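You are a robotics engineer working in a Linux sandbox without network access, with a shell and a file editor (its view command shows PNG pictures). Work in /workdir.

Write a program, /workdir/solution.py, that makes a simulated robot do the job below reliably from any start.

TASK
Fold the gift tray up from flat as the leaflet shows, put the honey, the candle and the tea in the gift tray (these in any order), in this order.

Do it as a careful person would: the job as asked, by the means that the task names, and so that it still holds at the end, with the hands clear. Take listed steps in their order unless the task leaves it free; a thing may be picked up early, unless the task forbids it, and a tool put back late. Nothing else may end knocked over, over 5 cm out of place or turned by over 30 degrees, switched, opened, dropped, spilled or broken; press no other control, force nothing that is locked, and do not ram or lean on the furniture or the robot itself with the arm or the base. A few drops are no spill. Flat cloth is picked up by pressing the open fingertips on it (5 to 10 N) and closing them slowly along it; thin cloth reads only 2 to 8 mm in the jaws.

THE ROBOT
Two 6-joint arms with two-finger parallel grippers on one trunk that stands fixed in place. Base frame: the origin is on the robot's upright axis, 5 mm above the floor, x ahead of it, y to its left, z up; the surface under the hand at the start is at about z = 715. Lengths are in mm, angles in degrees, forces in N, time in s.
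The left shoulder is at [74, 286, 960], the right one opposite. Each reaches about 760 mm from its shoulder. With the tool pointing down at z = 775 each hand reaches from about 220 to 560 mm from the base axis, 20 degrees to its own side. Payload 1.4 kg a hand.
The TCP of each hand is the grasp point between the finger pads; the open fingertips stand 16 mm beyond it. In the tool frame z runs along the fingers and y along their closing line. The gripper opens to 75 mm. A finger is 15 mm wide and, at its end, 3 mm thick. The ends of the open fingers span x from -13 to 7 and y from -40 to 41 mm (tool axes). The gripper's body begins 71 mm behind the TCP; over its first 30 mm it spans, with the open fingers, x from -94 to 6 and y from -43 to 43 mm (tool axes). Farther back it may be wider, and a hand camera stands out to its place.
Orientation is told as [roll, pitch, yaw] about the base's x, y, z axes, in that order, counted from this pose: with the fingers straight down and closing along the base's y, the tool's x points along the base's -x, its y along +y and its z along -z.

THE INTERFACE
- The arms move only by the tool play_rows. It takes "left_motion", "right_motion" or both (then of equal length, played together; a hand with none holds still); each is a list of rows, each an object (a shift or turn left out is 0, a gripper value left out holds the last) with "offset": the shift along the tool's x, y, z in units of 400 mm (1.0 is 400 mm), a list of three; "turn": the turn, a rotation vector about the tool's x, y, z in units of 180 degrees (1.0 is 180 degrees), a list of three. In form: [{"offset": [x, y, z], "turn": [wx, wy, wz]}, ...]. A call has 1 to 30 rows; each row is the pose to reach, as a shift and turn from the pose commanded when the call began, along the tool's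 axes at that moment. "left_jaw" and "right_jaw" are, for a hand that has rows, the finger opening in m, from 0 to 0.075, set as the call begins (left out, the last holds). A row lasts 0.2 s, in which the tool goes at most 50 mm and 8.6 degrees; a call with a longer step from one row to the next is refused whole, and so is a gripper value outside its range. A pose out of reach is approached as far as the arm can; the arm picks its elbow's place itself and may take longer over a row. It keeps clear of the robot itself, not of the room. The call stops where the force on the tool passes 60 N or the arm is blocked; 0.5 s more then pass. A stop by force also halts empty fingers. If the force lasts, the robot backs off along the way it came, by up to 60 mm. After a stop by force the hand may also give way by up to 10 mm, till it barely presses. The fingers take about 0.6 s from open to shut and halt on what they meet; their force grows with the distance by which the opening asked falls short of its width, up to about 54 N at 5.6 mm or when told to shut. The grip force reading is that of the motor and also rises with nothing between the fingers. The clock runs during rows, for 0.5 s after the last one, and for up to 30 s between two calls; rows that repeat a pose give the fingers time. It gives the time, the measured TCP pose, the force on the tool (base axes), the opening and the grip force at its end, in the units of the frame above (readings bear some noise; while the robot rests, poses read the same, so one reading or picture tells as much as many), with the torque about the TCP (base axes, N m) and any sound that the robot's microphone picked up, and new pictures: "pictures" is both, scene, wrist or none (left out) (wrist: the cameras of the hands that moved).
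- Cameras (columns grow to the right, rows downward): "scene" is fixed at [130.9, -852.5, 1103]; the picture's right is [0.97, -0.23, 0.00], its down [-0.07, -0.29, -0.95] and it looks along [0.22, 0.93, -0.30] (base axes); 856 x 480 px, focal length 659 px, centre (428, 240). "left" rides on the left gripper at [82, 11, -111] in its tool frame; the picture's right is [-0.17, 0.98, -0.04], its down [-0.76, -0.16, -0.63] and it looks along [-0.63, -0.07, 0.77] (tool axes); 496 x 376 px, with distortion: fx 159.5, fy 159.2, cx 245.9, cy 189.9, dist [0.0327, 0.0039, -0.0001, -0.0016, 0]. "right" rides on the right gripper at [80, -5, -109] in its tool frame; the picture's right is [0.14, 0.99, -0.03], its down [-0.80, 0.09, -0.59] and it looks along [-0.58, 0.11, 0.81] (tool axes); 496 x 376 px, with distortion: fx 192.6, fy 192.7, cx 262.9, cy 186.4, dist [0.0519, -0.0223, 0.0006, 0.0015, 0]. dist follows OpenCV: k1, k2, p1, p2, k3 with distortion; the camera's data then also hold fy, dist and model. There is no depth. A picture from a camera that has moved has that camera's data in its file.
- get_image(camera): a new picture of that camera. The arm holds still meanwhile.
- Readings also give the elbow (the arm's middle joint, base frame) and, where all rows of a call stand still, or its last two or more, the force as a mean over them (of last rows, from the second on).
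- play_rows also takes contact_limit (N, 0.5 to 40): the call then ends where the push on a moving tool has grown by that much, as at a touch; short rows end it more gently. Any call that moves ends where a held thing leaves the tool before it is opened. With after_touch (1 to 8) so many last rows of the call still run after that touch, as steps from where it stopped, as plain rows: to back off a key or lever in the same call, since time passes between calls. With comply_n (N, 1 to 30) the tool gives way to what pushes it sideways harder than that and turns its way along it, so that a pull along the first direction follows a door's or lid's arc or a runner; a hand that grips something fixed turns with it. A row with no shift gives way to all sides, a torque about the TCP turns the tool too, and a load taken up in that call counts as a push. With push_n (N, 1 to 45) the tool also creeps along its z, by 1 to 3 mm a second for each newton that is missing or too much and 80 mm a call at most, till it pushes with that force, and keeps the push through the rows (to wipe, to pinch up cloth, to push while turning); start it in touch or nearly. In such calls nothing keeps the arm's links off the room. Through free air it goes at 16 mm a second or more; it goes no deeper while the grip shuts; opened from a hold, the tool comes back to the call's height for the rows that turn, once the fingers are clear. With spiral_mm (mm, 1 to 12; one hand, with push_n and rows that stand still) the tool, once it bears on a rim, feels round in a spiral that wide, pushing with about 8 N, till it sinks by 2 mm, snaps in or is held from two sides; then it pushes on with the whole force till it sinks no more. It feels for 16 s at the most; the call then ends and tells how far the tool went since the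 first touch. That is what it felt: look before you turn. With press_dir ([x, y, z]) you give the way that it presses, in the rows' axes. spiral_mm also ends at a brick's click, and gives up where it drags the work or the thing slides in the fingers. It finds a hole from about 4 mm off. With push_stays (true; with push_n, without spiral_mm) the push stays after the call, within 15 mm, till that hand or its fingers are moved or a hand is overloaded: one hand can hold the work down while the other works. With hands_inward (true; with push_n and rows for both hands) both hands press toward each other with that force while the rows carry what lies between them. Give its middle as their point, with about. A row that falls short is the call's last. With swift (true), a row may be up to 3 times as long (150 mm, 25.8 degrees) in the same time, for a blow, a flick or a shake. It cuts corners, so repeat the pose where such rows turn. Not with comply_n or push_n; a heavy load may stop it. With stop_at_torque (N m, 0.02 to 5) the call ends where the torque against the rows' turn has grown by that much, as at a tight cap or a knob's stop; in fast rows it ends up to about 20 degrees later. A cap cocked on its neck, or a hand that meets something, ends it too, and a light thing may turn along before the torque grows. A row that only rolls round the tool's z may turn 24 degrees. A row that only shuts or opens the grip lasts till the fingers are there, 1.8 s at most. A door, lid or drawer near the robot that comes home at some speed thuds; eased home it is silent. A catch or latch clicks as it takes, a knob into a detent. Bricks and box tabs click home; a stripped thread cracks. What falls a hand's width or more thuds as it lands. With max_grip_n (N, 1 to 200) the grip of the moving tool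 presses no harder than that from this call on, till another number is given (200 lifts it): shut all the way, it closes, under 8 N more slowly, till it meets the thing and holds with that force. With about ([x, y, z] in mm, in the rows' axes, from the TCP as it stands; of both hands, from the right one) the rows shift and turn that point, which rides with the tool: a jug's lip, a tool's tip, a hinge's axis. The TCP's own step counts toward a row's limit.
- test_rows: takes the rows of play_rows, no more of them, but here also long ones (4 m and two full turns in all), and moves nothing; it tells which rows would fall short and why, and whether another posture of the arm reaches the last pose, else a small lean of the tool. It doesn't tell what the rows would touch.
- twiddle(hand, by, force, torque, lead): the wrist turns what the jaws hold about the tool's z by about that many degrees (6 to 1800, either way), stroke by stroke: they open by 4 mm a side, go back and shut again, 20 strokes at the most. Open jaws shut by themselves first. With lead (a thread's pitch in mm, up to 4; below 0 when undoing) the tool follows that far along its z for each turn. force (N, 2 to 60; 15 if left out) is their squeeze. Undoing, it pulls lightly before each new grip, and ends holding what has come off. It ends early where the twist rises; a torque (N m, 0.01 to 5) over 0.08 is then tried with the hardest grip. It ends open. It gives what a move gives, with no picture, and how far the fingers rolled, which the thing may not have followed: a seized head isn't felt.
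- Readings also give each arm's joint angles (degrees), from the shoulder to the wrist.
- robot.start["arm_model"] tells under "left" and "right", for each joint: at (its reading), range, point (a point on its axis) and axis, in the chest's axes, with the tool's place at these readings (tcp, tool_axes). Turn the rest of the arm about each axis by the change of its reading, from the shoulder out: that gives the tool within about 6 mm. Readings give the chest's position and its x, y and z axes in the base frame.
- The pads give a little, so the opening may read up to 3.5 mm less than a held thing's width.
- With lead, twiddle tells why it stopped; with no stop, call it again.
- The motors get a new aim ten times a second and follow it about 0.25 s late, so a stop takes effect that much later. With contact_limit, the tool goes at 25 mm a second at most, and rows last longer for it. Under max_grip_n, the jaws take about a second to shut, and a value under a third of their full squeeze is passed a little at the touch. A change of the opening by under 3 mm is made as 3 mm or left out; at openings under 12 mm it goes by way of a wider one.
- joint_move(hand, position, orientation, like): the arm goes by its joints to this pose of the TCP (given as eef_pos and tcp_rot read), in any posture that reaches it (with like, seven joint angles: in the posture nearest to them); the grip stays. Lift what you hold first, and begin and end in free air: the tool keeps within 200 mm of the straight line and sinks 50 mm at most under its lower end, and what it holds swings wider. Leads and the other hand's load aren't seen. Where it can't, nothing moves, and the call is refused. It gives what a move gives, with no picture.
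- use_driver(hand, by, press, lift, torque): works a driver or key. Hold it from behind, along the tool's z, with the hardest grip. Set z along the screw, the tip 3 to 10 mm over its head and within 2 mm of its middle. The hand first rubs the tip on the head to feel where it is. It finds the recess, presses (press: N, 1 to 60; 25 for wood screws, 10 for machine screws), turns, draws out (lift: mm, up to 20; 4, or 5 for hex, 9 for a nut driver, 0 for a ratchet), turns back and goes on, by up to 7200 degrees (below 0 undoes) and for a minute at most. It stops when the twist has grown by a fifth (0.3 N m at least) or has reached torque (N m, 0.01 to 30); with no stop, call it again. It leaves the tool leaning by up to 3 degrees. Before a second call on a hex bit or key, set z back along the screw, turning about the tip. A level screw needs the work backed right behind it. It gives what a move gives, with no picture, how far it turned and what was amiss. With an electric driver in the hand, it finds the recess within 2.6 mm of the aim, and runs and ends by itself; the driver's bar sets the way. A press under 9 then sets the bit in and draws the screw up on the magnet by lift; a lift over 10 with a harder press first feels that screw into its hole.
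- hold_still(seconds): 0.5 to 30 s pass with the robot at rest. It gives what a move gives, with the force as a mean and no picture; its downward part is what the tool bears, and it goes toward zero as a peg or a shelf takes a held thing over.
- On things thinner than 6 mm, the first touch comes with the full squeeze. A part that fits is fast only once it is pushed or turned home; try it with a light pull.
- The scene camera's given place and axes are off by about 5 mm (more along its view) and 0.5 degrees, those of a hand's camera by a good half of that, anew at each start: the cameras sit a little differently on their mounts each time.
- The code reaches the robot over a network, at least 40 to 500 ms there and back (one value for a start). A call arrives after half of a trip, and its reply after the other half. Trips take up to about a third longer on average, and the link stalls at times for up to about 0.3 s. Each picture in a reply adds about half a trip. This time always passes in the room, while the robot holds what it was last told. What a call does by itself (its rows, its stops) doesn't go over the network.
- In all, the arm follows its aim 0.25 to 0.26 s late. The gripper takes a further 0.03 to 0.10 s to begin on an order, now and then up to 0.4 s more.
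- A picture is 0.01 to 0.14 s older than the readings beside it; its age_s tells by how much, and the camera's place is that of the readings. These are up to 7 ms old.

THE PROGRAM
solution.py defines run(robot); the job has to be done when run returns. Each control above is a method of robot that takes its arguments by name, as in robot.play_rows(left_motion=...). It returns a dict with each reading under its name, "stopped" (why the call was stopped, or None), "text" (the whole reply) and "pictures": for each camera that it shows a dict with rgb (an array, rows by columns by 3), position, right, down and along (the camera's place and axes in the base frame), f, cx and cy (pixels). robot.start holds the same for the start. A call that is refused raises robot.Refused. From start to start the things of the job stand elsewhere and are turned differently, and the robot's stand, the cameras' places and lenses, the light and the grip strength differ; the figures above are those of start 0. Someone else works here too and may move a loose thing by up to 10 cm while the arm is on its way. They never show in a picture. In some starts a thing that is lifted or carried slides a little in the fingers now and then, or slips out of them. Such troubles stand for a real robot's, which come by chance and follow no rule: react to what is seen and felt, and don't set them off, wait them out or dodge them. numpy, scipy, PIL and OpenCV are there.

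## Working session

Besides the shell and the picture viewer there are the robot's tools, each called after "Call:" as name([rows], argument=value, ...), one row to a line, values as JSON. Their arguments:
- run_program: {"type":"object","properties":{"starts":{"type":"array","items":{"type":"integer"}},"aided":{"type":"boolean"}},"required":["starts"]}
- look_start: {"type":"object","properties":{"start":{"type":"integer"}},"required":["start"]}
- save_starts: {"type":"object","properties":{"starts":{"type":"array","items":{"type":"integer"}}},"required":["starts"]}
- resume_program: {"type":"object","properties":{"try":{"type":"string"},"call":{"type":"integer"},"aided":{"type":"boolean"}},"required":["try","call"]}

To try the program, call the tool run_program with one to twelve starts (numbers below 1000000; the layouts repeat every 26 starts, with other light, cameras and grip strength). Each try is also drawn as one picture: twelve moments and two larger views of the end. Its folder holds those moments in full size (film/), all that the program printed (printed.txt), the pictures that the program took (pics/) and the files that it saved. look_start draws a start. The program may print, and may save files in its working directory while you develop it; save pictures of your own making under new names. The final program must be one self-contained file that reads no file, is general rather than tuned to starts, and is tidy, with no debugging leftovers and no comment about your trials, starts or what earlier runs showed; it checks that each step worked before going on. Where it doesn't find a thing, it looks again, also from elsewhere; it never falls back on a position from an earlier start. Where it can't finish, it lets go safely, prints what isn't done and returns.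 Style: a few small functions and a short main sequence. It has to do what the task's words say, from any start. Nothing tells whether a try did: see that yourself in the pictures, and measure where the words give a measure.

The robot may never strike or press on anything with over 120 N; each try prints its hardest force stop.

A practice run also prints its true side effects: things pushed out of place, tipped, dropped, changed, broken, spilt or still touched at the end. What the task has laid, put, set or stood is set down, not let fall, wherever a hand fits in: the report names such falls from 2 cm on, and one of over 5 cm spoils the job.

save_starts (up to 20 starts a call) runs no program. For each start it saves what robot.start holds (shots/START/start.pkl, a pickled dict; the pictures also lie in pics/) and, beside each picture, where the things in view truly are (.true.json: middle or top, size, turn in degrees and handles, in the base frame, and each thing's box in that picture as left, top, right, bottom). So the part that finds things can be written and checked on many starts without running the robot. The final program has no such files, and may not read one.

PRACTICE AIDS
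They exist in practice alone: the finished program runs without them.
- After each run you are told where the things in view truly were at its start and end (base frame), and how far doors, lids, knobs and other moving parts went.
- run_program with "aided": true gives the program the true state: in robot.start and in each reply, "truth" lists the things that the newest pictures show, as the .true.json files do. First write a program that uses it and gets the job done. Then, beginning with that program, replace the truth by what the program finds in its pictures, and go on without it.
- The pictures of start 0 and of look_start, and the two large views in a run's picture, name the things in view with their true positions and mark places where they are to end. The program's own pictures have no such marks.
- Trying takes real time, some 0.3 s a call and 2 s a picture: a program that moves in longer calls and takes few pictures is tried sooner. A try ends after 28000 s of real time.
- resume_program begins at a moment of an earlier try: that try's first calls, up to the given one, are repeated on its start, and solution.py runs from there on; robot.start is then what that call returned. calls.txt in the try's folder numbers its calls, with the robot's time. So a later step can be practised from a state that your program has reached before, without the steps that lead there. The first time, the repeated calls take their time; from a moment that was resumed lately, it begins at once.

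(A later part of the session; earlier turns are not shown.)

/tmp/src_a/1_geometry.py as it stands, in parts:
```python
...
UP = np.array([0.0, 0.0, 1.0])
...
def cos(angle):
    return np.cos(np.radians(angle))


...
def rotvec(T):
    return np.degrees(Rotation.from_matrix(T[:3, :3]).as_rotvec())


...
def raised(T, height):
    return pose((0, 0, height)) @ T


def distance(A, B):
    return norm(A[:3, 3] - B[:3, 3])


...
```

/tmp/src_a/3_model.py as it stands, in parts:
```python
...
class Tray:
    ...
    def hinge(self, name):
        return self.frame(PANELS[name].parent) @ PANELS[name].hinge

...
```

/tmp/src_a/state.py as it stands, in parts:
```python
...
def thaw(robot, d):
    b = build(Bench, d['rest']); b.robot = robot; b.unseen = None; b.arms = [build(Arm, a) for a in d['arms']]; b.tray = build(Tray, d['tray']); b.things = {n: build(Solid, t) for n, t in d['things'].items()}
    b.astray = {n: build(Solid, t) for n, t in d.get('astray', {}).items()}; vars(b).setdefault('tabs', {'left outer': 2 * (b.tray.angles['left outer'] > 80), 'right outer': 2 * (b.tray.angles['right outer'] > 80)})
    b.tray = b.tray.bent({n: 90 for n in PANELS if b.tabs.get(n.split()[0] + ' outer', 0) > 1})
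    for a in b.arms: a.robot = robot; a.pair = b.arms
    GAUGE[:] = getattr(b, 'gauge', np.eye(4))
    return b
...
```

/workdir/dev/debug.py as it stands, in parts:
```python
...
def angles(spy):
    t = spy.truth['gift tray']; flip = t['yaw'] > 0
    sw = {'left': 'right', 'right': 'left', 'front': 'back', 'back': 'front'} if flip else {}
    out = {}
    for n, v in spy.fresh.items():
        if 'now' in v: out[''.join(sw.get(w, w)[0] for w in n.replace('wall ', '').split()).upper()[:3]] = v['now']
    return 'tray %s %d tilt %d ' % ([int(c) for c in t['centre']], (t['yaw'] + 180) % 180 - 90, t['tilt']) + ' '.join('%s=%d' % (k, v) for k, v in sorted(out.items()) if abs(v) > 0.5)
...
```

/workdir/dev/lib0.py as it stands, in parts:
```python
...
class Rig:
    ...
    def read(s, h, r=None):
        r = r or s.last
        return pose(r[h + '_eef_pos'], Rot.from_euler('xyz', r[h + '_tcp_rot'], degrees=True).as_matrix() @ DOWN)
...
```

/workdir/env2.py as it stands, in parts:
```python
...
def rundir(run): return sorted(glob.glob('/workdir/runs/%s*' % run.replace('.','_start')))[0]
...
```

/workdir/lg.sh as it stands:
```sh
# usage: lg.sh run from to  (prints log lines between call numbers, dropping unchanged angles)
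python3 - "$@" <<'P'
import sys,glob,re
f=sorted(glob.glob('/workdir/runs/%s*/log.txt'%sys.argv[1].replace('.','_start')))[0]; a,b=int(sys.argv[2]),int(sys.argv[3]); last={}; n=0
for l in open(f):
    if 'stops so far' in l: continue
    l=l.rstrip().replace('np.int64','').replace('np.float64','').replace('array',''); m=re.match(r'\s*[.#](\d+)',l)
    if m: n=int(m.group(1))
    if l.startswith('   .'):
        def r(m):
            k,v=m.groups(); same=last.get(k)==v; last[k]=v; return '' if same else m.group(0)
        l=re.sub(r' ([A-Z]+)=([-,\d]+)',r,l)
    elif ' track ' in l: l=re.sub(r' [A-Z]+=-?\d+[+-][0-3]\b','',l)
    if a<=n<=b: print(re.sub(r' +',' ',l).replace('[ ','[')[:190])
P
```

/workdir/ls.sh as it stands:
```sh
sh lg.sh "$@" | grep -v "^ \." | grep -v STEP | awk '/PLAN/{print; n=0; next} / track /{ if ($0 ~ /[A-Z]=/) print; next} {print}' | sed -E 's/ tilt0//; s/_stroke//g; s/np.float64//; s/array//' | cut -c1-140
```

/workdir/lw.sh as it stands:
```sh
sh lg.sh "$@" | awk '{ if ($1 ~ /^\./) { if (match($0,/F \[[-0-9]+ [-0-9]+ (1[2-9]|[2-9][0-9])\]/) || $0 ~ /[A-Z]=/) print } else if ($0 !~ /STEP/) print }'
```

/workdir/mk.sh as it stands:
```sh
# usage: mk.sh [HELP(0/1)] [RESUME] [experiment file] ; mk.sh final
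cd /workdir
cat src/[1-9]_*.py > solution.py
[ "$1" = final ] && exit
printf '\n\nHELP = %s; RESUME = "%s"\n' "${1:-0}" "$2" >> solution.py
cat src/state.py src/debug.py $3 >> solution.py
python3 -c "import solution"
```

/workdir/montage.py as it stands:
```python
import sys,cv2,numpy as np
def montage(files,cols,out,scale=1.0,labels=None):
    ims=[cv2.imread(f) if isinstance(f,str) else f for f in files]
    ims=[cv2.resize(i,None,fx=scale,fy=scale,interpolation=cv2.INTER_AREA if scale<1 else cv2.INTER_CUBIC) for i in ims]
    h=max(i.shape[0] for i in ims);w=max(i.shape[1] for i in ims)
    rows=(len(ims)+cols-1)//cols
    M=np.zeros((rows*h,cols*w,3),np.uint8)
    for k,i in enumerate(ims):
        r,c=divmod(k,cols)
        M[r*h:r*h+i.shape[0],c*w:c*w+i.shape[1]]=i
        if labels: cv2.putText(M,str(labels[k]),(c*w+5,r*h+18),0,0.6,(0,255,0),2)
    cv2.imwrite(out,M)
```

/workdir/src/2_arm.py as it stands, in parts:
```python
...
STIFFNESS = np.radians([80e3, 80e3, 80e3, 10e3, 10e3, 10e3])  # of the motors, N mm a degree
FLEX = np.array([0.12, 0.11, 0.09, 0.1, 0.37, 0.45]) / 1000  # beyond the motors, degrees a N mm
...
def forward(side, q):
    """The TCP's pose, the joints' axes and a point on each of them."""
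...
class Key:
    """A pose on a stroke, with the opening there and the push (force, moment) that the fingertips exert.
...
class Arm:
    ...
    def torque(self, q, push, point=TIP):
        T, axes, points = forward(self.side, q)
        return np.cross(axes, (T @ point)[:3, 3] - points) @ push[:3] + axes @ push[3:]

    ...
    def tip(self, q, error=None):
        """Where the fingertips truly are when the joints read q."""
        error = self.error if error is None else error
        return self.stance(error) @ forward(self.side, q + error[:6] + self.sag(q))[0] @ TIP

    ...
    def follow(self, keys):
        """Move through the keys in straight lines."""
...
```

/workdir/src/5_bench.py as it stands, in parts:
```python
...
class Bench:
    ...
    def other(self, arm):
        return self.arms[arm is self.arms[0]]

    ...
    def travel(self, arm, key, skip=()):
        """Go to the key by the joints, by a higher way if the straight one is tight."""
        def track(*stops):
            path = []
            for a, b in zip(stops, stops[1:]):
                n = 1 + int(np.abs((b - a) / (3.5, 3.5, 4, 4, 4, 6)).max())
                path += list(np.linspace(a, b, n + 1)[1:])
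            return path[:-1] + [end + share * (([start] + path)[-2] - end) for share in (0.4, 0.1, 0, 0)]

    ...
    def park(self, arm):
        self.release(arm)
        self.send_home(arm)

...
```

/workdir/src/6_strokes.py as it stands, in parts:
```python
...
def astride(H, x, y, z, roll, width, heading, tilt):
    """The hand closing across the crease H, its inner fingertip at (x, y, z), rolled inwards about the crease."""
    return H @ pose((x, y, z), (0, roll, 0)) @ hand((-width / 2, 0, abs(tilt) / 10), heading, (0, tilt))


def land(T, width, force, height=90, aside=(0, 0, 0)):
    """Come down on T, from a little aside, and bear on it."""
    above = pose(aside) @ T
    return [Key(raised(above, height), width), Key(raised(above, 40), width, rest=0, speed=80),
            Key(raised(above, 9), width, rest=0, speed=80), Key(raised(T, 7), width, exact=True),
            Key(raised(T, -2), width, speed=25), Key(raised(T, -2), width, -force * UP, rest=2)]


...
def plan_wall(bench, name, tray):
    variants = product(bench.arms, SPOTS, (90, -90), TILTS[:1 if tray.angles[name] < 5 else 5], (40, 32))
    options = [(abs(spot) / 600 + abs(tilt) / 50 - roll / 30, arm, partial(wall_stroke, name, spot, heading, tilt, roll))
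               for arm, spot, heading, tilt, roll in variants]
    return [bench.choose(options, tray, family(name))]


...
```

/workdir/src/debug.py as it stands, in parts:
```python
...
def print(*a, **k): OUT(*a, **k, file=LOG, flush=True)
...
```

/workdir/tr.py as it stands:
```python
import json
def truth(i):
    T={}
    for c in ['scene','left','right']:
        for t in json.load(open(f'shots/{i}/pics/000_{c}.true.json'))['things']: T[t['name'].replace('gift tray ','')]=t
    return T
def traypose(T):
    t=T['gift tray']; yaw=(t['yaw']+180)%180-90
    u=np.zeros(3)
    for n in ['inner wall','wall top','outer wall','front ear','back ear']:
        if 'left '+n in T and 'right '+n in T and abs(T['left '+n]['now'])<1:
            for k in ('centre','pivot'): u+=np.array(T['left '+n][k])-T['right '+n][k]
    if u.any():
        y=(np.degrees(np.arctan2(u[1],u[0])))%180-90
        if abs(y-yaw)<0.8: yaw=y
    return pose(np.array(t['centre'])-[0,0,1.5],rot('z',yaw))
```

```bash
cd /workdir && cat > e9.py <<'E'
exec(open('env2.py').read())
d=rundir(sys.argv[1]); a0,a1=map(int,sys.argv[2:4]); R=pickle.load(open(d+'/record.pkl','rb')); b=thaw(None,R[-1]['state'])
for x in pickle.load(open(d+'/data.pkl','rb')):
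    if a0<=x['n']<=a1:
        a=b.arms[x['side']<0]
        print(x['n'],'q',x['q'],'cmd-q',x['cmd']-x['q'],'z%.1f'%(a.tip(x['q'])[2,3]-x['tray'][2,3]),'F',np.round(x['F']).astype(int),'M',(np.array(x['M'])*1000).astype(int),'pM',x['push'][3:5].astype(int),'w',x['w'])
E
python3 e9.py 075.13 86 93; python3 e9.py 075.9 50 57;  python3 e9.py 075.12 50 57
```

```text
86 q [ 26.7  53.   81.9  49.   88.5 -44.7] cmd-q [-0.2 -1.2 -0.5 -0.7  0.4  0. ] z8.1 F [ 0  0 -1] M [  0  10 -20] pM [0 0] w 75.0
87 q [ 26.8  54.1  82.4  47.6  88.6 -44.7] cmd-q [-0.3  1.4  0.6 -0.8  0.3  0.1] z-1.4 F [-1  0  4] M [  20 -100  -20] pM [0 0] w 74.9
88 q [ 27.   55.   83.2  47.   88.7 -44.5] cmd-q [-0.5  9.9  3.8 -8.7 -5.7 -1. ] z-9.7 F [-5  1 35] M [  -40 -1300   110] pM [0 0] w 74.4
89 q [ 27.1  53.9  83.9  46.   88.2 -44.7] cmd-q [ 0.5  7.8  4.2 -7.4 -6.   0.4] z-5.6 F [ 4 -1 30] M [ 70 740  40] pM [ 46 184] w 69.2
90 q [ 27.1  53.9  83.6  45.9  88.4 -44.5] cmd-q [  0.5   7.2   3.5 -11.1  -1.5   0.4] z-4.9 F [ 1  0 30] M [ 150 1070  -10] pM [-162 -645] w 69.2
91 q [ 27.   54.3  83.2  46.1  88.5 -44.6] cmd-q [  0.2   8.4   2.5 -10.6  -1.5  -0.1] z-6.2 F [-2  0 32] M [180 400  40] pM [-167 -664] w 68.9
93 q [ 42.4  41.3 123.6  -5.3 120.  -35.4] cmd-q [  0.2   7.1   3.6   7.1 -13.7   5.1] z-2.3 F [ 1  0 27] M [-30   0  30] pM [-162 -644] w 13.3
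50 q [ 42.5  71.   45.6  64.8  88.3 -57.9] cmd-q [ 0.3 -1.4 -0.1 -0.5  0.4 -0.6] z10.1 F [-1  1 -2] M [-50  30  30] pM [0 0] w 74.9
51 q [ 42.5  70.8  46.3  64.5  88.1 -57.9] cmd-q [ 0.4 -1.3  0.4 -0.3 -0.4 -0.6] z8.5 F [ 5 -4 -1] M [40 40 30] pM [0 0] w 74.9
52 q [ 42.6  72.2  46.2  64.1  88.1 -58. ] cmd-q [ 0.3  1.1  1.  -1.2 -0.4 -0.6] z-2.8 F [-2  0  4] M [-60 -90  40] pM [0 0] w 74.9
53 q [ 42.8  73.2  47.2  63.5  88.3 -57.9] cmd-q [ 0.1 11.6  5.2 -6.2 -6.6 -1.2] z-14.6 F [-5  2 35] M [ -490 -1140    40] pM [0 0] w 74.6
54 q [ 42.7  70.9  50.2  60.8  87.9 -58.1] cmd-q [ 0.4  9.7  4.4 -3.8 -6.9  0.1] z-9.2 F [ 2  0 28] M [390 920  60] pM [ 32 187] w 69.2
55 q [ 42.7  70.9  50.   60.8  88.1 -58.1] cmd-q [ 0.4  9.   3.5 -8.  -3.1  0.1] z-8.0 F [ 2 -1 27] M [260 960  50] pM [-114 -655] w 69.2
56 q [ 42.6  72.6  48.3  62.2  88.3 -58. ] cmd-q [ 0.2 10.8  3.7 -7.8 -3.3 -0.3] z-14.2 F [ 0  0 32] M [ 10 390 -50] pM [-118 -675] w 68.4
50 q [ 54.5  51.9  86.3  38.8  93.4 -13.8] cmd-q [ 0.2 -1.2 -0.6 -0.6 -0.5 -0.1] z8.0 F [ 0  0 -2] M [ 50 -10  10] pM [0 0] w 74.8
51 q [ 54.6  52.7  86.5  37.2  93.2 -13.9] cmd-q [ 0.2  1.7  0.3 -0.5 -0.3 -0. ] z1.1 F [0 2 7] M [-50 280  60] pM [0 0] w 74.4
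52 q [ 54.4  54.1  86.5  37.2  91.7 -14. ] cmd-q [ 0.4  9.8  5.  -5.8 -2.9  1. ] z-8.8 F [ 4 -1 34] M [-50 650  20] pM [0 0] w 74.4
53 q [ 54.1  54.6  85.7  38.2  92.1 -13.9] cmd-q [-0.6  9.5  3.9 -5.7 -1.8 -0.4] z-8.7 F [-3 -3 32] M [ 170 -460   10] pM [  75 -174] w 68.8
54 q [ 54.1  54.7  85.6  38.2  91.8 -14. ] cmd-q [-0.6  9.6  4.2 -4.6 -7.  -0. ] z-9.0 F [-1  0 34] M [ 330 -770   30] pM [-263  611] w 68.8
55 q [ 54.1  54.6  85.8  37.9  91.9 -14. ] cmd-q [-0.1  9.3  4.7 -4.5 -7.2  0.7] z-8.9 F [ 3 -1 32] M [ 310 -570  -90] pM [-271  629] w 64.4
57 q [ 37.5  78.1  44.7  75.2  58.6 -37.9] cmd-q [  0.4   9.3   3.1 -14.5   7.4  -4.8] z0.6 F [ 2  0 30] M [160  60  30] pM [-263  609] w 12.4
```

```bash
cd /workdir && cat > exp.py <<'E'

def experiment(b):
    name = WHICH
    _, arm, stroke = plan_wall(b, name, b.tray)[0]
    b.park(b.other(arm))
    for grip, share, force, pre in TRIALS:
        print('#%d TRIAL' % b.robot.n, grip, share, force, pre)
        b.travel(arm, stroke(b.tray)[0]); track(b, arm)
        _, spot, heading, tilt, roll = stroke.args; H = b.tray.hinge(name); inset = 16
        def at(a, width, z=-0.5): return astride(H, inset, spot, z, a, width, heading, tilt)
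        def pinned(a, width, share=1, **how):
            moment = force * width * cos(a) / 2 - np.interp(width, (20, 70), (250, 60))
            return Key(at(a, width), width, np.r_[-force * UP, H[:3, 1] * share * moment], speed=18, **how)
        shut = dict(jaw=50, grip=grip)
        keys = land(at(-3, 75, 1.5), 75, force, 80) + [pinned(-3, 68, pre), pinned(-3, 68, share), pinned(-3, 68, share, rest=3, **shut)]
        keys += [pinned(a, 68, rest=2, **shut) for a in (-3, 0, 3, 6, 9)]
        keys += [Key(at(0, 75), 75, -10 * UP), Key(at(0, 75), 75), Key(raised(at(0, 75), 80), 75)]
        arm.follow(keys)
        b.tray.angles[name] = 0
WHICH = 'front wall'; TRIALS = [(12, 0.7, 30, -0.2), (20, 0.7, 30, -0.2), (20, 0.3, 30, -0.2), (30, 0.3, 40, -0.2)]
E
sh mk.sh 0 075_start12/s43 exp.py
```

```text
(no output)
```

Call:
resume_program(try="075_start12", call=43, aided=true)

```text
start 12: the program ran to its end; ended at 213 s after 81 calls; force stops 0; side effects: none; picture: runs/076_start12/film.png
truly, at the start (base frame, mm): gift tray middle [411.0, -2.0, 712.0], turned 113.0 degrees; honey middle [524.0, 418.0, 740.0], turned 80.0 degrees; gift tray inside top [408.0, -3.0, 713.0], turned 113.0 degrees; candle middle [540.0, -333.0, 745.0], turned -15.0 degrees; tea middle [379.0, -217.0, 749.0], turned 135.0 degrees; gift tray right wall top middle [348.0, 145.0, 712.0], turned to 0.0 degrees (shut 90.0, open 0.0); gift tray right inner wall middle [337.0, 172.0, 712.0], turned to 0.0 degrees (shut 90.0, open 0.0); gift tray right outer wall middle [360.0, 118.0, 712.0], turned to 0.0 degrees (shut 90.0, open 0.0); gift tray right back ear middle [276.0, 81.0, 712.0], turned to 0.0 degrees (shut 90.0, open 0.0); gift tray left back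 ear middle [378.0, -157.0, 712.0], turned to 0.0 degrees (shut 90.0, open 0.0); gift tray back wall middle [326.0, -38.0, 712.0], turned to 0.0 degrees (shut 90.0, open 0.0); gift tray right front ear middle [444.0, 154.0, 712.0], turned to 0.0 degrees (shut 90.0, open 0.0); gift tray left outer wall middle [463.0, -121.0, 712.0], turned to 0.0 degrees (shut 90.0, open 0.0); gift tray left wall top middle [475.0, -148.0, 712.0], turned to 0.0 degrees (shut 90.0, open 0.0); gift tray left inner wall middle [486.0, -175.0, 712.0], turned to 0.0 degrees (shut 90.0, open 0.0); gift tray front wall middle [497.0, 35.0, 712.0], turned to 0.0 degrees (shut 90.0, open 0.0)
truly, at the end (base frame, mm): gift tray middle [410.0, -2.0, 712.0], turned 113.0 degrees; gift tray inside top [407.0, -3.0, 713.0], turned 113.0 degrees; candle middle [540.0, -333.0, 745.0], turned -15.0 degrees; tea middle [378.0, -218.0, 749.0], turned 135.0 degrees; gift tray back wall middle [325.0, -39.0, 712.0], turned to 0.1 degrees (shut 90.0, open 0.0); gift tray right back ear middle [275.0, 81.0, 712.0], turned to 0.0 degrees (shut 90.0, open 0.0); gift tray right outer wall middle [359.0, 118.0, 712.0], turned to 0.0 degrees (shut 90.0, open 0.0); gift tray right wall top middle [347.0, 145.0, 712.0], turned to 0.0 degrees (shut 90.0, open 0.0); gift tray left back ear middle [377.0, -157.0, 712.0], turned to 0.1 degrees (shut 90.0, open 0.0); gift tray right inner wall middle [335.0, 172.0, 712.0], turned to -0.0 degrees (shut 90.0, open 0.0); gift tray front wall middle [496.0, 35.0, 712.0], turned to 0.0 degrees (shut 90.0, open 0.0); gift tray left outer wall middle [462.0, -121.0, 712.0], turned to 0.0 degrees (shut 90.0, open 0.0); gift tray right front ear middle [443.0, 154.0, 712.0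], turned to -0.0 degrees (shut 90.0, open 0.0); gift tray left wall top middle [474.0, -148.0, 712.0], turned to -0.0 degrees (shut 90.0, open 0.0); gift tray left inner wall middle [485.0, -175.0, 712.0], turned to -0.0 degrees (shut 90.0, open 0.0); gift tray left front ear middle [546.0, -84.0, 712.0], turned to 0.0 degrees (shut 90.0, open 0.0)
truly, parts that move: gift tray right wall top turns from 90 (shut) to 0 (open) degrees: 0 at the start, 0 to 0 on the way, 0 at the end; gift tray right inner wall turns from 90 (shut) to 0 (open) degrees: 0 at the start, 0 to 0 on the way, -0 at the end; gift tray right outer wall turns from 90 (shut) to 0 (open) degrees: 0 at the start, 0 to 0 on the way, 0 at the end; gift tray right back ear turns from 90 (shut) to 0 (open) degrees: 0 at the start, 0 to 0 on the way, 0 at the end; gift tray left back ear turns from 90 (shut) to 0 (open) degrees: 0 at the start, 0 to 0.1 on the way, 0.1 at the end; gift tray back wall turns from 90 (shut) to 0 (open) degrees: 0 at the start, 0 to 13.8 on the way, 0.1 at the end; gift tray right front ear turns from 90 (shut) to 0 (open) degrees: 0 at the start, 0 to 0 on the way, -0 at the end; gift tray left outer wall turns from 90 (shut) to 0 (open) degrees: 0 at the start, 0 to 0 on the way, 0 at the end
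END calls 124 time 212.6 cpu 1
```

```bash
cd /workdir && sh lw.sh 076 43 200 | grep -v track | cut -c1-110
```

```text
#44 TRIAL 12 0.7 30 -0.2
 .53 l [-92 33 1] err [-4 -2 2] F [3 -4 35] w 74.4 g 0.0 (411,-2,23)
 .54 l [-89 34 1] err [-4 -1 1] F [-3 -1 34] w 69.2 g 5.0 (411,-2,23)
 .55 l [-89 34 1] err [-4 -2 2] F [0 0 33] w 68.8 g 3.4 (411,-2,23)
 .56 l [-87 33 1] err [-2 -2 2] F [-1 0 31] w 64.8 g 11.5 (411,-2,23)
 .57 l [-87 33 1] err [-2 -2 2] F [-1 0 33] w 64.8 g 11.5 (411,-2,23)
 .58 l [-87 34 2] err [-2 -1 1] F [0 -1 32] w 64.4 g 10.8 (411,-2,23) FW=1
 .59 l [-86 34 3] err [-2 -1 0] F [-3 -1 32] w 64.4 g 10.1 (411,-2,23) FW=5
 .60 l [-86 34 5] err [-2 -2 1] F [-3 -1 32] w 64.4 g 9.0 (411,-2,23) FW=8
 .61 l [-86 34 7] err [-2 -1 0] F [-3 0 33] w 64.0 g 7.9 (411,-2,23) FW=12
#64 TRIAL 20 0.7 30 -0.2
 .73 l [-91 32 0] err [-3 -4 1] F [0 -2 33] w 74.4 g 0.0 (411,-2,23)
 .74 l [-88 32 0] err [-3 -3 1] F [-2 1 31] w 68.8 g 7.2 (411,-2,23)
 .75 l [-88 32 0] err [-3 -3 1] F [1 -1 33] w 68.4 g 5.3 (411,-2,23)
 .76 l [-87 32 0] err [-2 -3 1] F [-1 -1 33] w 64.8 g 19.0 (411,-2,23)
 .77 l [-87 32 0] err [-2 -3 1] F [-1 0 32] w 64.8 g 19.0 (411,-2,23)
 .78 l [-87 32 1] err [-2 -3 0] F [-2 0 32] w 64.4 g 18.6 (411,-2,23) FW=1
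 .79 l [-86 32 3] err [-2 -3 0] F [-1 -1 31] w 64.4 g 17.6 (411,-2,23) FW=5
 .80 l [-86 32 4] err [-2 -3 0] F [-2 -1 32] w 64.4 g 16.8 (411,-2,23) FW=9
 .81 l [-86 32 6] err [-2 -3 0] F [-2 -1 33] w 64.0 g 20.6 (411,-2,23) FW=12
#84 TRIAL 20 0.3 30 -0.2
 .93 l [-91 31 0] err [-3 -4 1] F [0 -1 33] w 74.4 g 0.1 (411,-2,23)
 .94 l [-88 32 0] err [-4 -3 1] F [-2 0 32] w 68.4 g 3.5 (411,-2,23)
 .95 l [-88 32 0] err [-4 -3 1] F [-1 -2 33] w 68.4 g 3.3 (411,-2,23)
 .96 l [-88 32 0] err [-3 -3 0] F [-2 -1 32] w 64.0 g 19.1 (411,-2,23)
 .97 l [-88 32 0] err [-3 -3 1] F [-1 -3 32] w 64.0 g 18.5 (411,-2,23)
 .98 l [-87 32 1] err [-2 -3 0] F [-1 -2 32] w 64.0 g 18.2 (411,-2,23) FW=1
 .99 l [-87 32 3] err [-3 -3 0] F [-2 -1 31] w 63.6 g 17.6 (411,-2,23) FW=5
 .100 l [-87 33 4] err [-2 -3 0] F [-2 -1 32] w 63.6 g 16.5 (411,-2,23) FW=9
 .101 l [-86 32 6] err [-2 -3 0] F [-1 0 31] w 63.2 g 19.7 (411,-2,23) FW=13
#104 TRIAL 30 0.3 40 -0.2
 .113 l [-91 32 1] err [-3 -3 2] F [1 -2 43] w 74.4 g 0.1 (411,-2,23)
 .114 l [-90 33 1] err [-5 -3 2] F [-4 1 42] w 68.8 g 6.2 (411,-2,23)
 .115 l [-89 32 1] err [-5 -3 2] F [-2 -2 43] w 68.8 g 6.1 (411,-2,23)
 .116 l [-88 32 1] err [-4 -3 2] F [-3 -2 41] w 62.8 g 29.9 (410,-2,23)
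 .117 l [-88 32 1] err [-4 -3 2] F [-1 0 42] w 62.4 g 29.1 (410,-2,23)
 .118 l [-88 32 2] err [-3 -3 1] F [-2 -1 43] w 62.4 g 29.2 (410,-2,23) FW=2
 .119 l [-88 32 4] err [-3 -3 1] F [-3 0 41] w 62.4 g 28.4 (410,-2,23) FW=6
 .120 l [-87 32 6] err [-3 -3 1] F [-2 0 41] w 62.0 g 26.8 (410,-2,23) FW=9
 .121 l [-87 33 7] err [-3 -2 1] F [-1 0 41] w 61.6 g 30.2 (410,-2,23) FW=13
END calls 124 time 212.6 cpu 1
```

```bash
cd /workdir && sh ls.sh 075.11 43 800 | grep -v "track\|^cal\|^error" | cut -c1-120 | head -70
```

```text
#43 survey (396,-99,-7) d[-8.6 1.9 1.2] 0.8 1
 honey (519,111,-177) d[-5.3 -1.8 3.4] size[0. 0. 5.8] r-0.5 yaw0
 candle (243,-296,-177) d[2.6 -1.7 -2.7] size[0. 0. -5.4] r0.7 yaw0
 tea (332,-399,147) d[4.3 -0.1 0.5] size[3.1 2.8 0.9] r0.0 yaw1
#43 t79 PLAN 1.0 r wall ['front wall', 0, 90, 0, 32]
#60 t125 PLAN 1.0 r wall ['front wall', 0, 90, 0, 32]
#76 t159 PLAN 0.9 r wall ['front wall', -35, 90, 0, 40]
#92 t194 PLAN 1.0 r wall ['front wall', 0, 90, 0, 32]
#108 t229 PLAN 1.0 l grip ['front wall', 0, -90, 0]
#124 t263 PLAN 1.0 r wall ['back wall', 35, -90, 0, 40]
#143 t306 PLAN 1.0 r wall ['back wall', 35, -90, 0, 40]
#159 t343 PLAN 1.0 r wall ['back wall', 0, -90, 0, 40]
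#176 t380 PLAN 1.0 l grip ['front wall', 0, -90, 0]
#192 t413 PLAN 0.5 r hold [] + 1.0 l crease ['front wall', (85.0), -90, 20, 22]
#220 t467 PLAN 0.5 r hold [] + 1.0 l crease ['front wall', (85.0), -90, 20, 22]
#237 t500 PLAN 0.5 r hold [] + 1.0 l crease ['front wall', (85.0), -90, 20, 22]
#254 t534 PLAN 0.5 r hold [] + 1.0 l crease ['front wall', (85.0), -90, 20, 22]
#271 t568 PLAN 0.4 r hold [] + 0.5 l crease ['back wall', (-85.0), 90, -10, 22]
#294 TEXT stopped in row 23 (left hand): the arm was blocked (hand on something outside); the commanded pose is now the 
Trying again to fold the back wall: stopped in row 23 (left hand): the arm was blocked (hand on something outside); the 
#308 t640 PLAN 1.0 r hold [] + 1.0 l ear ['left front ear', (75), 0, ([8.5, 8.5])]
#328 t685 PLAN 1.0 r hold [] + 1.0 l ear ['left back ear', (75), 0, ([8.5, 8.5])]
#337 t709 PLAN 0.6 l hold [] + 1.0 r ear ['right front ear', (-90), 0, ([8.5, -8.5])]
#360 t760 PLAN 1.0 l grip ['front wall', 0, -90, 0]
#378 t798 PLAN 0.7 l hold [] + 1.0 r ear ['right back ear', (-75), 0, ([12., 0.])]
#396 t836 PLAN 1.0 r hold [] + 1.0 l nudge ['left outer', 0, 90, 0, 8]
#423 t886 PLAN 1.0 r hold [] + 0.9 l prop ['front wall', (85.0), -90, 20]
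#442 t922 PLAN 0.2 r hold [] + 1.0 l prop ['back wall', (-65.0), 90, 0]
#463 t959 PLAN 0.5 r hold [] + 1.0 l end ['left outer', 90, 0, 42]
#495 TEXT stopped in row 2 (left hand): the held thing left the tool; the commanded pose is now the measured one
#503 TEXT heard: click, click
#518 t1043 PLAN 1.0 l hold [] + 1.0 r nudge ['right outer', 0, -90, 0, 8]
#542 t1085 PLAN 0.9 l hold [] + 1.0 r end ['right outer', -90, 0, 42]
#554 TEXT stopped in row 6 (left hand): the arm was blocked (hand on something outside); the commanded pose is now the m
Trying again to close both ends: stopped in row 6 (left hand): the arm was blocked (hand on something outside); the comm
#567 t1128 PLAN 0.9 l hold [] + 1.0 r end ['right outer', -90, 0, 42]
#577 TEXT stopped in row 6 (left hand): the arm was blocked (hand on something outside); the commanded pose is now the m
Trying again to close both ends: stopped in row 6 (left hand): the arm was blocked (hand on something outside); the comm
#590 t1169 PLAN 0.8 l hold [] + 1.0 r end ['right outer', -90, 0, 42]
#599 TEXT stopped in row 6 (left hand): the arm was blocked (hand on something outside); the commanded pose is now the m
Trying again to close both ends: stopped in row 6 (left hand): the arm was blocked (hand on something outside); the comm
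#612 t1209 PLAN 0.6 l hold [] + 1.0 r end ['right outer', -90, 0, 42]
#650 TEXT heard: click, click
#660 refit False honey (524,132,172) d[-10.3 -22.8 3.4] size[0. 0. 5.8] r-0.5 yaw0
Trying again to put all three items in the tray: the honey has moved
#667 found honey (524,132,172) d[-3. 5.9 -2.7] size[0. 0. 5.8] r-0.5 yaw0 6.123233995736766e-17
#669 refit True honey (524,132,172) d[-0.5 8.5 -2.7] size[0. 0. 5.8] r-0.5 yaw0
#699 refit True honey (351,59,141) d[0.6 2. -1.6] size[0. 0. 5.8] r-0.5 yaw0
#702 refit True candle (243,-296,-177) d[4.1 0.7 -2.7] size[0. 0. -5.4] r0.7 yaw0
#731 refit True honey (351,59,140) d[4.4 3.2 -1.6] size[0. 0. 5.8] r-0.5 yaw0
#731 refit True candle (358,-48,-97) d[4.6 -1.4 -1.3] size[0. 0. -5.4] r0.7 yaw0
#733 refit True tea (332,-399,147) d[3.2 0.5 0.5] size[3.1 2.8 0.9] r0.0 yaw1
#765 refit True honey (351,59,140) d[7.2 7.9 -1.6] size[0. 0. 5.8] r-0.5 yaw0
#765 refit True candle (358,-48,-97) d[4.9 -1.3 -1.3] size[0. 0. -5.4] r0.7 yaw0
#765 refit True tea (403,7,-177) d[12.5 0.4 1.2] size[3.1 2.8 0.9] r0.0 yaw3
Done: the tray is folded and the honey, the candle and the tea stand in it.
END calls 766 time 1465.2 cpu 90
```

```bash
cd /workdir && cat > e10.py <<'E'
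# blocked stops: e10.py minrun
exec(open('env2.py').read())
import re,glob,os
ok=[]
for d in sorted(glob.glob('runs/*')):
    if int(d[5:8])<int(sys.argv[1]) or not os.path.exists(d+'/data.pkl'): continue
    L=open(d+'/log.txt').read(); B={int(n):t for n,t in re.findall(r'#(\d+) TEXT stopped (.*blocked.*?);',L)}
    for x in pickle.load(open(d+'/data.pkl','rb')):
        s=x['side']
        if x['n'] in B: print(d[5:],x['n'],B[x['n']][:28],'q',x['q'],'F',np.round(x['F']).astype(int),'prev gap %d'%distance(forward(s,last[s]['cmd'])[0],forward(s,last[s]['q'])[0]))
        elif x['push'].any(): A,Bq=forward(s,x['cmd'])[0],forward(s,x['q'])[0]; ok.append((distance(A,Bq),norm(rotvec(inv(A)@Bq)),*np.abs(x['cmd']-x['q']),norm(x['F']),*x['q'],d[5:],x['n']))
        last=globals().get('last',{}); last[s]=x
O=np.array([o[:15] for o in ok]); print(O.max(0)); print(np.percentile(O,99,axis=0)); print(O.min(0))
E
python3 e10.py 60; sh lg.sh 075.11 546 556 | cut -c1-120;  python3 e9.py 075.11 552 554; python3 e9.py 075.11 620 623;  python3 e9.py 075.11 526 530
```

```text
064_start3 209 in row 23 (right hand): the  q [ 49.1  41.1 110.6  -0.8 100.1 -37.7] F [ 6  1 35] prev gap 117
066_start3 198 in row 23 (right hand): the  q [ 48.6  45.7 100.7  10.  100.9 -46.6] F [ 5  1 34] prev gap 119
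066_start6 108 in row 30 (left hand): the a q [ 25.7  39.9 121.6 -15.5 104.  107.7] F [-5  3  8] prev gap 141
066_start6 133 in row 30 (left hand): the a q [ 24.7  38.8 121.6 -16.2 105.2 108.1] F [-5  2  8] prev gap 137
066_start7 57 in row 30 (left hand): the a q [ 18.8  40.4 118.9 -12.1 104.3 109.4] F [-3  2  4] prev gap 126
066_start7 82 in row 11 (left hand): the a q [ 20.   39.  126.3 -21.  107.7 109.5] F [ 8 -2 22] prev gap 106
075_start10 416 in row 6 (right hand): the a q [ 37.1  39.7 119.1  -6.4  86.5 -18. ] F [0 1 5] prev gap 7
075_start11 294 in row 23 (left hand): the a q [ 42.9  30.9 126.8  -7.4  97.1 -52.6] F [ 6 -5 29] prev gap 115
075_start11 554 in row 6 (left hand): the ar q [ 39.9  31.2 133.2 -21.9  87.5 -47.5] F [-2  3  7] prev gap 9
075_start11 577 in row 6 (left hand): the ar q [ 40.1  30.8 134.2 -23.   87.1 -47.4] F [-1  2  7] prev gap 6
075_start11 599 in row 6 (left hand): the ar q [ 40.3  30.5 135.3 -24.1  86.7 -47.5] F [-2  3  8] prev gap 4
[213.1  38.5   3.5  13.5   7.1  25.   21.2   7.4  46.   68.1  78.4 149.4  80.6 127.2 111.2]
[186.4  34.7   2.8  12.    6.2  20.5  18.    5.6  40.   58.2  73.6 136.3  78.6 119.  108.2]
[  2.7   0.2   0.    0.    0.    0.    0.    0.    0.8 -11.1  21.   44.3 -24.8  45.4 -73.9]
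 .546 l [19 56 95] err [-1 1 -3] F [2 -2 -1] w 0.0 g 41.1 (395,7,3)
#547 track (395,7,3) d[6.9 -1.4 1. ] 1.4 tilt0 LT=82+8 LI=96-7 RO=0+7 RT=37-37 RI=0+32
 .548 l [17 54 95] err [-3 -1 -3] F [1 0 -3] w 0.0 g 41.9 (395,7,3)
 .549 l [18 55 12] err [-2 0 -3] F [0 -1 2] w 0.0 g 41.8 (395,7,3)
 .550 l [20 56 13] err [0 1 -2] F [1 -2 -1] w 0.0 g 41.7 (395,7,3)
 .551 l [19 57 12] err [-1 2 -2] F [2 -2 -2] w 0.0 g 42.0 (395,7,3)
 .552 l [18 55 13] err [-2 0 -2] F [3 -1 -2] w 0.0 g 41.1 (395,7,3)
 .553 l [19 55 7] err [-1 -1 1] F [0 0 1] w 0.0 g 41.8 (395,7,3)
#554 TEXT stopped in row 6 (left hand): the arm was blocked (hand on something outside); the commanded pose is now the m
 .554 l [5 58 1] err [0 0 0] F [-2 3 7] w 0.0 g 42.1 (390,11,3)
Trying again to close both ends: stopped in row 6 (left hand): the arm was blocked (hand on something outside); the comm
 .556 l [8 56 3] err [4 -1 2] F [1 0 2] w 0.0 g 42.0 (391,9,3)
552 q [ 39.5  30.1 132.1 -21.6  88.6 -48.2] cmd-q [-0.  -1.7  1.1 -1.1  0.1  0.2] z12.6 F [ 3  0 -2] M [ 50  10 -30] pM [0 0] w 0.0
553 q [ 39.4  31.2 132.6 -23.9  88.4 -48.2] cmd-q [-0.1  0.9  0.6 -0.7  0.2 -0. ] z7.2 F [0 0 1] M [ 30  20 -60] pM [0 0] w 0.0
554 q [ 39.9  31.2 133.2 -21.9  87.5 -47.5] cmd-q [0. 0. 0. 0. 0. 0.] z0.9 F [-2  3  7] M [100  30 -60] pM [0 0] w 0.0
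620 q [ 38.1  27.9 128.7  -7.3  79.6 -48.4] cmd-q [-0.   1.5  0.1 -0.6 -0.5  0.6] z14.1 F [0 0 1] M [ 50  10 -30] pM [0 0] w 0.0
621 q [ 38.1  29.5 129.1  -9.   79.5 -48.4] cmd-q [-0.1  1.5  0.1 -0.9 -0.5  0.3] z4.4 F [0 0 2] M [ 50  20 -10] pM [0 0] w 0.0
622 q [ 38.9  31.7 129.7  -8.6  77.3 -47.2] cmd-q [-0.9  9.4  6.1 20.   1.5  2. ] z-12.2 F [ 3 -5 28] M [  0 -10  20] pM [0 0] w 0.0
623 q [ 39.   31.7 129.4  -8.5  77.2 -47.2] cmd-q [ 0.2  8.6  5.  16.9 -1.2  2. ] z-11.2 F [ 2  0 29] M [ 40 -50  20] pM [0 0] w 0.0
526 q [ 41.7  46.1  94.4  33.4  90.1 -47. ] cmd-q [ 0.3  1.5 -0.  -0.4 -0.4  0.4] z9.0 F [0 0 1] M [20  0  0] pM [0 0] w 0.0
527 q [ 41.8  46.8  94.7  32.4  90.2 -47. ] cmd-q [ 0.1  2.   0.1 -0.9 -0.5  0.2] z3.3 F [-2  1  4] M [  0   0 -30] pM [0 0] w 0.0
528 q [ 42.   48.6  94.8  32.   89.1 -46.7] cmd-q [-0.2 10.4  5.  -1.2 -6.1  0.9] z-9.5 F [ 1 -2 36] M [220 120  10] pM [0 0] w 0.0
529 q [ 42.2  48.7  94.3  32.4  89.3 -46.7] cmd-q [ 0.7  9.2  4.2 -4.7 -8.6  0.9] z-8.5 F [ 0  2 34] M [230 -20  10] pM [0 0] w 0.0
530 q [16.6 34.9 93.5 52.7 98.7 11.7] cmd-q [ 0.2  1.5 -1.3 -0.3  0.6  0.4] z91.4 F [-3 -2  0] M [30 20 60] pM [0 0] w 0.0
```

```bash
cd /workdir && cat > /tmp/t.py <<'E'
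exec(open('env2.py').read())
R=pickle.load(open(rundir('075.11')+'/record.pkl','rb')); b=thaw(None,R[-1]['state'])
for s,q in [(1,[49.1,41.1,110.6,-0.8,100.1,-37.7]),(1,[48.6,45.7,100.7,10,100.9,-46.6]),(0,[25.7,39.9,121.6,-15.5,104,107.7]),(0,[18.8,40.4,118.9,-12.1,104.3,109.4]),(1,[37.1,39.7,119.1,-6.4,86.5,-18]),(0,[42.9,30.9,126.8,-7.4,97.1,-52.6]),(0,[39.9,31.2,133.2,-21.9,87.5,-47.5])]:
    print(b.arms[s].torque(np.array(q),np.array([0,0,-32,0,0,0]))/STIFFNESS)
E
python3 /tmp/t.py; sh ls.sh 075.10 43 800 | grep -v "track\|^cal\|^error" | cut -c1-120 | sed -n '5,52p'
```

```text
[ 0.   9.9  5.9 16.5 -9.5  3.5]
[  0.   10.2   5.9  12.9 -11.2   3.4]
[ 0.  10.6  6.7 28.9 -0.4 -4.9]
[ 0.  10.7  6.8 28.3 -0.6 -4.8]
[ 0.   9.   5.2 14.9 -0.4  0.8]
[ 0.   8.8  5.7 18.4 -9.2  3.8]
[ 0.   9.   5.9 24.3 -3.7  3.5]
#43 t73 PLAN 1.0 l wall ['front wall', -70, -90, 0, 40]
#62 t124 PLAN 1.0 l wall ['front wall', -70, -90, 0, 40]
#79 t158 PLAN 1.0 l wall ['front wall', -70, -90, 0, 40]
#96 t192 PLAN 1.0 l grip ['front wall', 0, -90, 0]
#109 t218 PLAN 1.0 l wall ['back wall', 0, 90, 0, 40]
#128 t256 PLAN 1.0 l wall ['back wall', 0, 90, 0, 40]
#144 t290 PLAN 1.0 l wall ['back wall', 0, 90, 0, 40]
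#161 t325 PLAN 1.0 l grip ['front wall', 0, -90, 0]
#174 t350 PLAN 0.5 r hold [] + 1.0 l crease ['front wall', (65.0), 90, 20, 22]
#202 t399 PLAN 0.4 r hold [] + 0.9 l crease ['back wall', (-85.0), -90, -20, 16]
#232 t453 PLAN 1.0 r hold [] + 1.0 l ear ['left front ear', (90), 0, ([8.5, 8.5])]
#253 t495 PLAN 0.5 r hold [] + 1.0 l ear ['left back ear', (90), 0, ([0., 0.])]
#262 t517 PLAN 1.0 l hold [] + 0.9 r ear ['right front ear', (-60), 0, ([-0., -24.])]
#284 t564 PLAN 1.0 l grip ['front wall', 0, -90, 0]
#301 t606 PLAN 0.9 l hold [] + 1.0 r ear ['right back ear', (-15), 0, ([-8.5, -8.5])]
#320 t642 PLAN 1.0 r hold [] + 1.0 l nudge ['left outer', 0, 90, 0, 8]
#347 t688 PLAN 1.0 r hold [] + 1.0 l prop ['front wall', (65.0), 90, 20]
#368 t724 PLAN 0.1 r hold [] + 1.0 l prop ['back wall', (-45.0), 90, 0]
#389 t760 PLAN 1.0 l grip ['front wall', 0, -90, 0]
#406 t800 PLAN 1.0 r hold [] + 1.0 l end ['left outer', 90, 0, 42]
#416 TEXT stopped in row 6 (right hand): the arm was blocked (hand on something outside); the commanded pose is now the 
Trying again to close both ends: stopped in row 6 (right hand): the arm was blocked (hand on something outside); the com
#429 t838 PLAN 1.0 l hold [] + 1.0 r nudge ['right outer', 0, -90, 20, 8]
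#452 t876 PLAN 1.0 r hold [] + 1.0 l prop ['front wall', (85.0), 90, 20]
#474 t916 PLAN 0.0 r hold [] + 1.0 l prop ['back wall', (-45.0), 90, 0]
#495 t953 PLAN 0.9 l hold [] + 1.0 r end ['right outer', -90, 20, 42]
#535 TEXT heard: click, click
#541 t1027 PLAN 1.0 r hold [] + 1.0 l prop ['front wall', (85.0), 90, 20]
#563 t1068 PLAN 0.0 r hold [] + 1.0 l prop ['back wall', (-45.0), 90, 0]
#584 t1105 PLAN 0.8 r hold [] + 1.0 l end ['left outer', 90, 0, 42]
#624 TEXT heard: click, click
#630 t1171 PLAN 0.4 l hold [] + 0.8 r end ['right outer', -90, 20, 42]
#670 TEXT stopped in row 2 (left hand): the force on the tool passed its limit at 60 N (the readings are from after the 
Trying again to close both ends: stopped in row 2 (left hand): the force on the tool passed its limit at 60 N (the readi
#674 TEXT left hand out of reach, approached as far as the arm can: row 6 (row 6: the arm would meet the other arm; shor
#684 t1256 PLAN 0.4 l hold [] + 0.7 r end ['right outer', -90, 20, 42]
#720 TEXT stopped in row 2 (left hand): the force on the tool passed its limit at 63 N (the readings are from after the 
Trying again to close both ends: stopped in row 2 (left hand): the force on the tool passed its limit at 63 N (the readi
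#729 TEXT right hand out of reach, approached as far as the arm can: row 1 (row 1: the arm would meet the other arm; sho
Trying again to close both ends: the tray does not look as expected
#743 t1360 PLAN 0.4 l hold [] + 0.4 r end ['right outer', -90, 20, 42]
Trying again to close both ends: the tray does not look as expected
Trying again to close both ends: the tray does not look as expected
#753 t1397 PLAN 0.4 l hold [] + 0.4 r end ['right outer', -90, 20, 42]
Trying again to close both ends: the tray does not look as expected
Trying again to close both ends: the tray does not look as expected
#763 t1440 PLAN 0.4 l hold [] + 0.4 r end ['right outer', -90, 20, 42]
Trying again to close both ends: the tray does not look as expected
```

```bash
cd /workdir && sed -n '416p' runs/075_start10/calls.txt | cut -c1-600; cat >> e10.py <<'E'
for o in sorted(ok,key=lambda o:-o[0])[:400:16]: print(np.array(o[:15]).round().astype(int),o[15:])
E
python3 e10.py 60 | tail -25
```

```text
416 820.1 s play_rows
[213  38   1  11   7  19   0   2  32  44  46 104   3  80 -45] ('066_start6', 322)
[186  30   1  13   6  12   0   0  37  36  53  87  17  91  26] ('066_start7', 323)
[176  31   1  10   6  11  16   2  30  33  50 104  12  71  93] ('066_start6', 219)
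[164  34   0   8   5  18  15   2  33   7  31 143  -9  75  88] ('075_start10', 225)
[158  28   1  10   5  12   1   2  34  46  39 114   5  76 -47] ('075_start8', 356)
[152  29   0   9   4  11  17   2  33  34  42 121   3  71  97] ('064_start4', 264)
[146  26   0  10   5   8  10   3  35  28  42 110  14  85  52] ('075_start11', 475)
[138  26   1   9   4   6  18   2  34  23  45 115  10  67  83] ('075_start9', 186)
[136  25   1   9   4  11   3   2  33  37  34 125   0  79 -50] ('070_start2', 521)
[131  25   1   8   4  11   1   2  35  30  31 133  -3  74 -59] ('066_start4', 724)
[128  22   0   9   5   6   7   2  34  32  41 109  16  85  28] ('065_start1', 427)
[124  13   1  11   5   5   5   1  33  32  70  54  59  85 -61] ('064_start3', 71)
[121  16   1  11   4   1   0   0  38  42  50  94  34  98 104] ('075_start10', 215)
[119  12   0  12   3   5   6   0  33  39  66  60  56  89 -49] ('075_start11', 168)
[117  21   0   8   4   5  12   2  30  28  43 110  11  71  28] ('075_start11', 387)
[114  13   0   9   6   4   6   0  29  31  70  51  60  86 -61] ('064_start3', 54)
[113  20   1   8   4   5  11   1  34  30  40 118  16  80  95] ('064_start0', 202)
[111   8   0  10   4   8   4   0  32  32  71  50  62  89 -58] ('075_start11', 136)
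[109  24   0   7   3   9  14   0  44   1  29 149 -13  73  85] ('064_start0', 469)
[107   9   1  10   5   7   4   1  34  51  64  66  52  88 -33] ('064_start0', 53)
[105  18   0   9   3   2  12   2  34  24  43 113  11  71  33] ('064_start0', 503)
[104   4   0  10   4  10   2   0  32  41  70  50  64  88 -48] ('066_start2', 55)
[103   8   0  10   4   8   5   0  32  33  65  63  56  88 -73] ('064_start4', 55)
[102  12   1   9   2  20   1   4  34  39  64  68  76  71 -60] ('064_start4', 123)
[101  11   0  10   4   6   8   0  37  31  51  89  42  90 -52] ('066_start7', 368)
```

```bash
cd /workdir && cat > /tmp/t.py <<'E'
exec(open('env2.py').read())
import re,glob,os
rows=[]
for d in sorted(glob.glob('runs/*')):
    if int(d[5:8])<60 or not os.path.exists(d+'/data.pkl'): continue
    R=pickle.load(open(d+'/record.pkl','rb'))
    if not R: continue
    b=thaw(None,R[-1]['state']); L=open(d+'/log.txt').read(); B={int(n):t for n,t in re.findall(r'#(\d+) TEXT stopped (.*blocked.*?);',L)}; last={}
    for x in pickle.load(open(d+'/data.pkl','rb')):
        s=x['side']; p=last.get(s); last[s]=x
        if p is None: continue
        kind='hold' if not p['push'].any() and p['w']<1 else 'crease' if -16<p['push'][2]<-14 else None
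        if kind and (x['push'][2]<-31 or x['n'] in B):
            a=b.arms[s<0]; q=p['goal']; tq=a.torque(q,np.r_[p['push'][:2],-32,0,0,0]); c=q+tq*(FLEX+1/STIFFNESS); A,C=forward(s,q)[0],forward(s,c)[0]
            rows.append((kind,-distance(A,C),d[5:],x['n'],'BLOCK' if x['n'] in B else '',(C-A)[:3,3].round(),round(norm(rotvec(inv(A)@C))),c.round()))
for k in ('hold','crease'):
    for i,r in enumerate(sorted((r for r in rows if r[0]==k),key=lambda r:r[1])):
        if i<9 or r[4]: print(k,i,round(-r[1]),*r[2:])
E
python3 /tmp/t.py
```

```text
hold 0 234 075_start11 554 BLOCK [-175.  124.  -93.] 45 [ 39.  42. 139.   3.  84. -44.]
hold 1 232 075_start11 577 BLOCK [-173.  125.  -92.] 45 [ 40.  42. 140.   2.  84. -44.]
hold 2 231 075_start11 599 BLOCK [-171.  125.  -91.] 44 [ 40.  41. 141.   2.  84. -44.]
hold 3 218 066_start6 322  [-141. -132. -102.] 38 [ 44.  56. 111.  22.  81. -43.]
hold 4 211 066_start7 394  [-179.   77.  -81.] 39 [ 27.  45. 134.   8.  82. -50.]
hold 5 205 066_start7 322  [-135. -107. -110.] 34 [35. 65. 94. 30. 94. 25.]
hold 6 201 066_start4 166  [-163.   94.  -69.] 38 [ 32.  41. 143.   1.  80. -55.]
hold 7 200 066_start3 322  [-123. -127.  -92.] 35 [ 47.  55. 113.  20.  82. -37.]
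hold 8 197 066_start6 218  [-102. -127. -112.] 36 [ 33.  59. 110.  24.  90.  91.]
hold 18 179 075_start10 416 BLOCK [-131.  -97.  -72.] 32 [ 37.  51. 124.  10.  86. -17.]
crease 0 218 064_start3 209 BLOCK [-157. -117.  -96.] 40 [ 50.  52. 117.  21.  86. -32.]
crease 1 215 075_start11 294 BLOCK [-170.  102.  -82.] 42 [ 43.  41. 133.  17.  85. -48.]
crease 2 209 066_start3 198 BLOCK [-152. -103. -100.] 38 [ 49.  57. 107.  29.  85. -42.]
crease 3 201 066_start6 229  [-177.   64.  -71.] 39 [ 30.  40. 131.  23.  82. -59.]
crease 4 198 064_start0 212  [-164.  -87.  -70.] 38 [ 38.  44. 130.  20.  82. -55.]
crease 5 196 066_start7 214  [-174.   52.  -74.] 38 [ 29.  43. 128.  22.  83. -53.]
crease 6 195 075_start9 225  [-160.   85.  -73.] 38 [ 41.  43. 130.  19.  84. -50.]
crease 7 192 066_start4 208  [-167.   72.  -62.] 37 [ 34.  39. 137.  17.  82. -58.]
crease 8 188 064_start2 225  [-156.  -76.  -72.] 36 [ 39.  43. 128.  22.  84. -50.]
```

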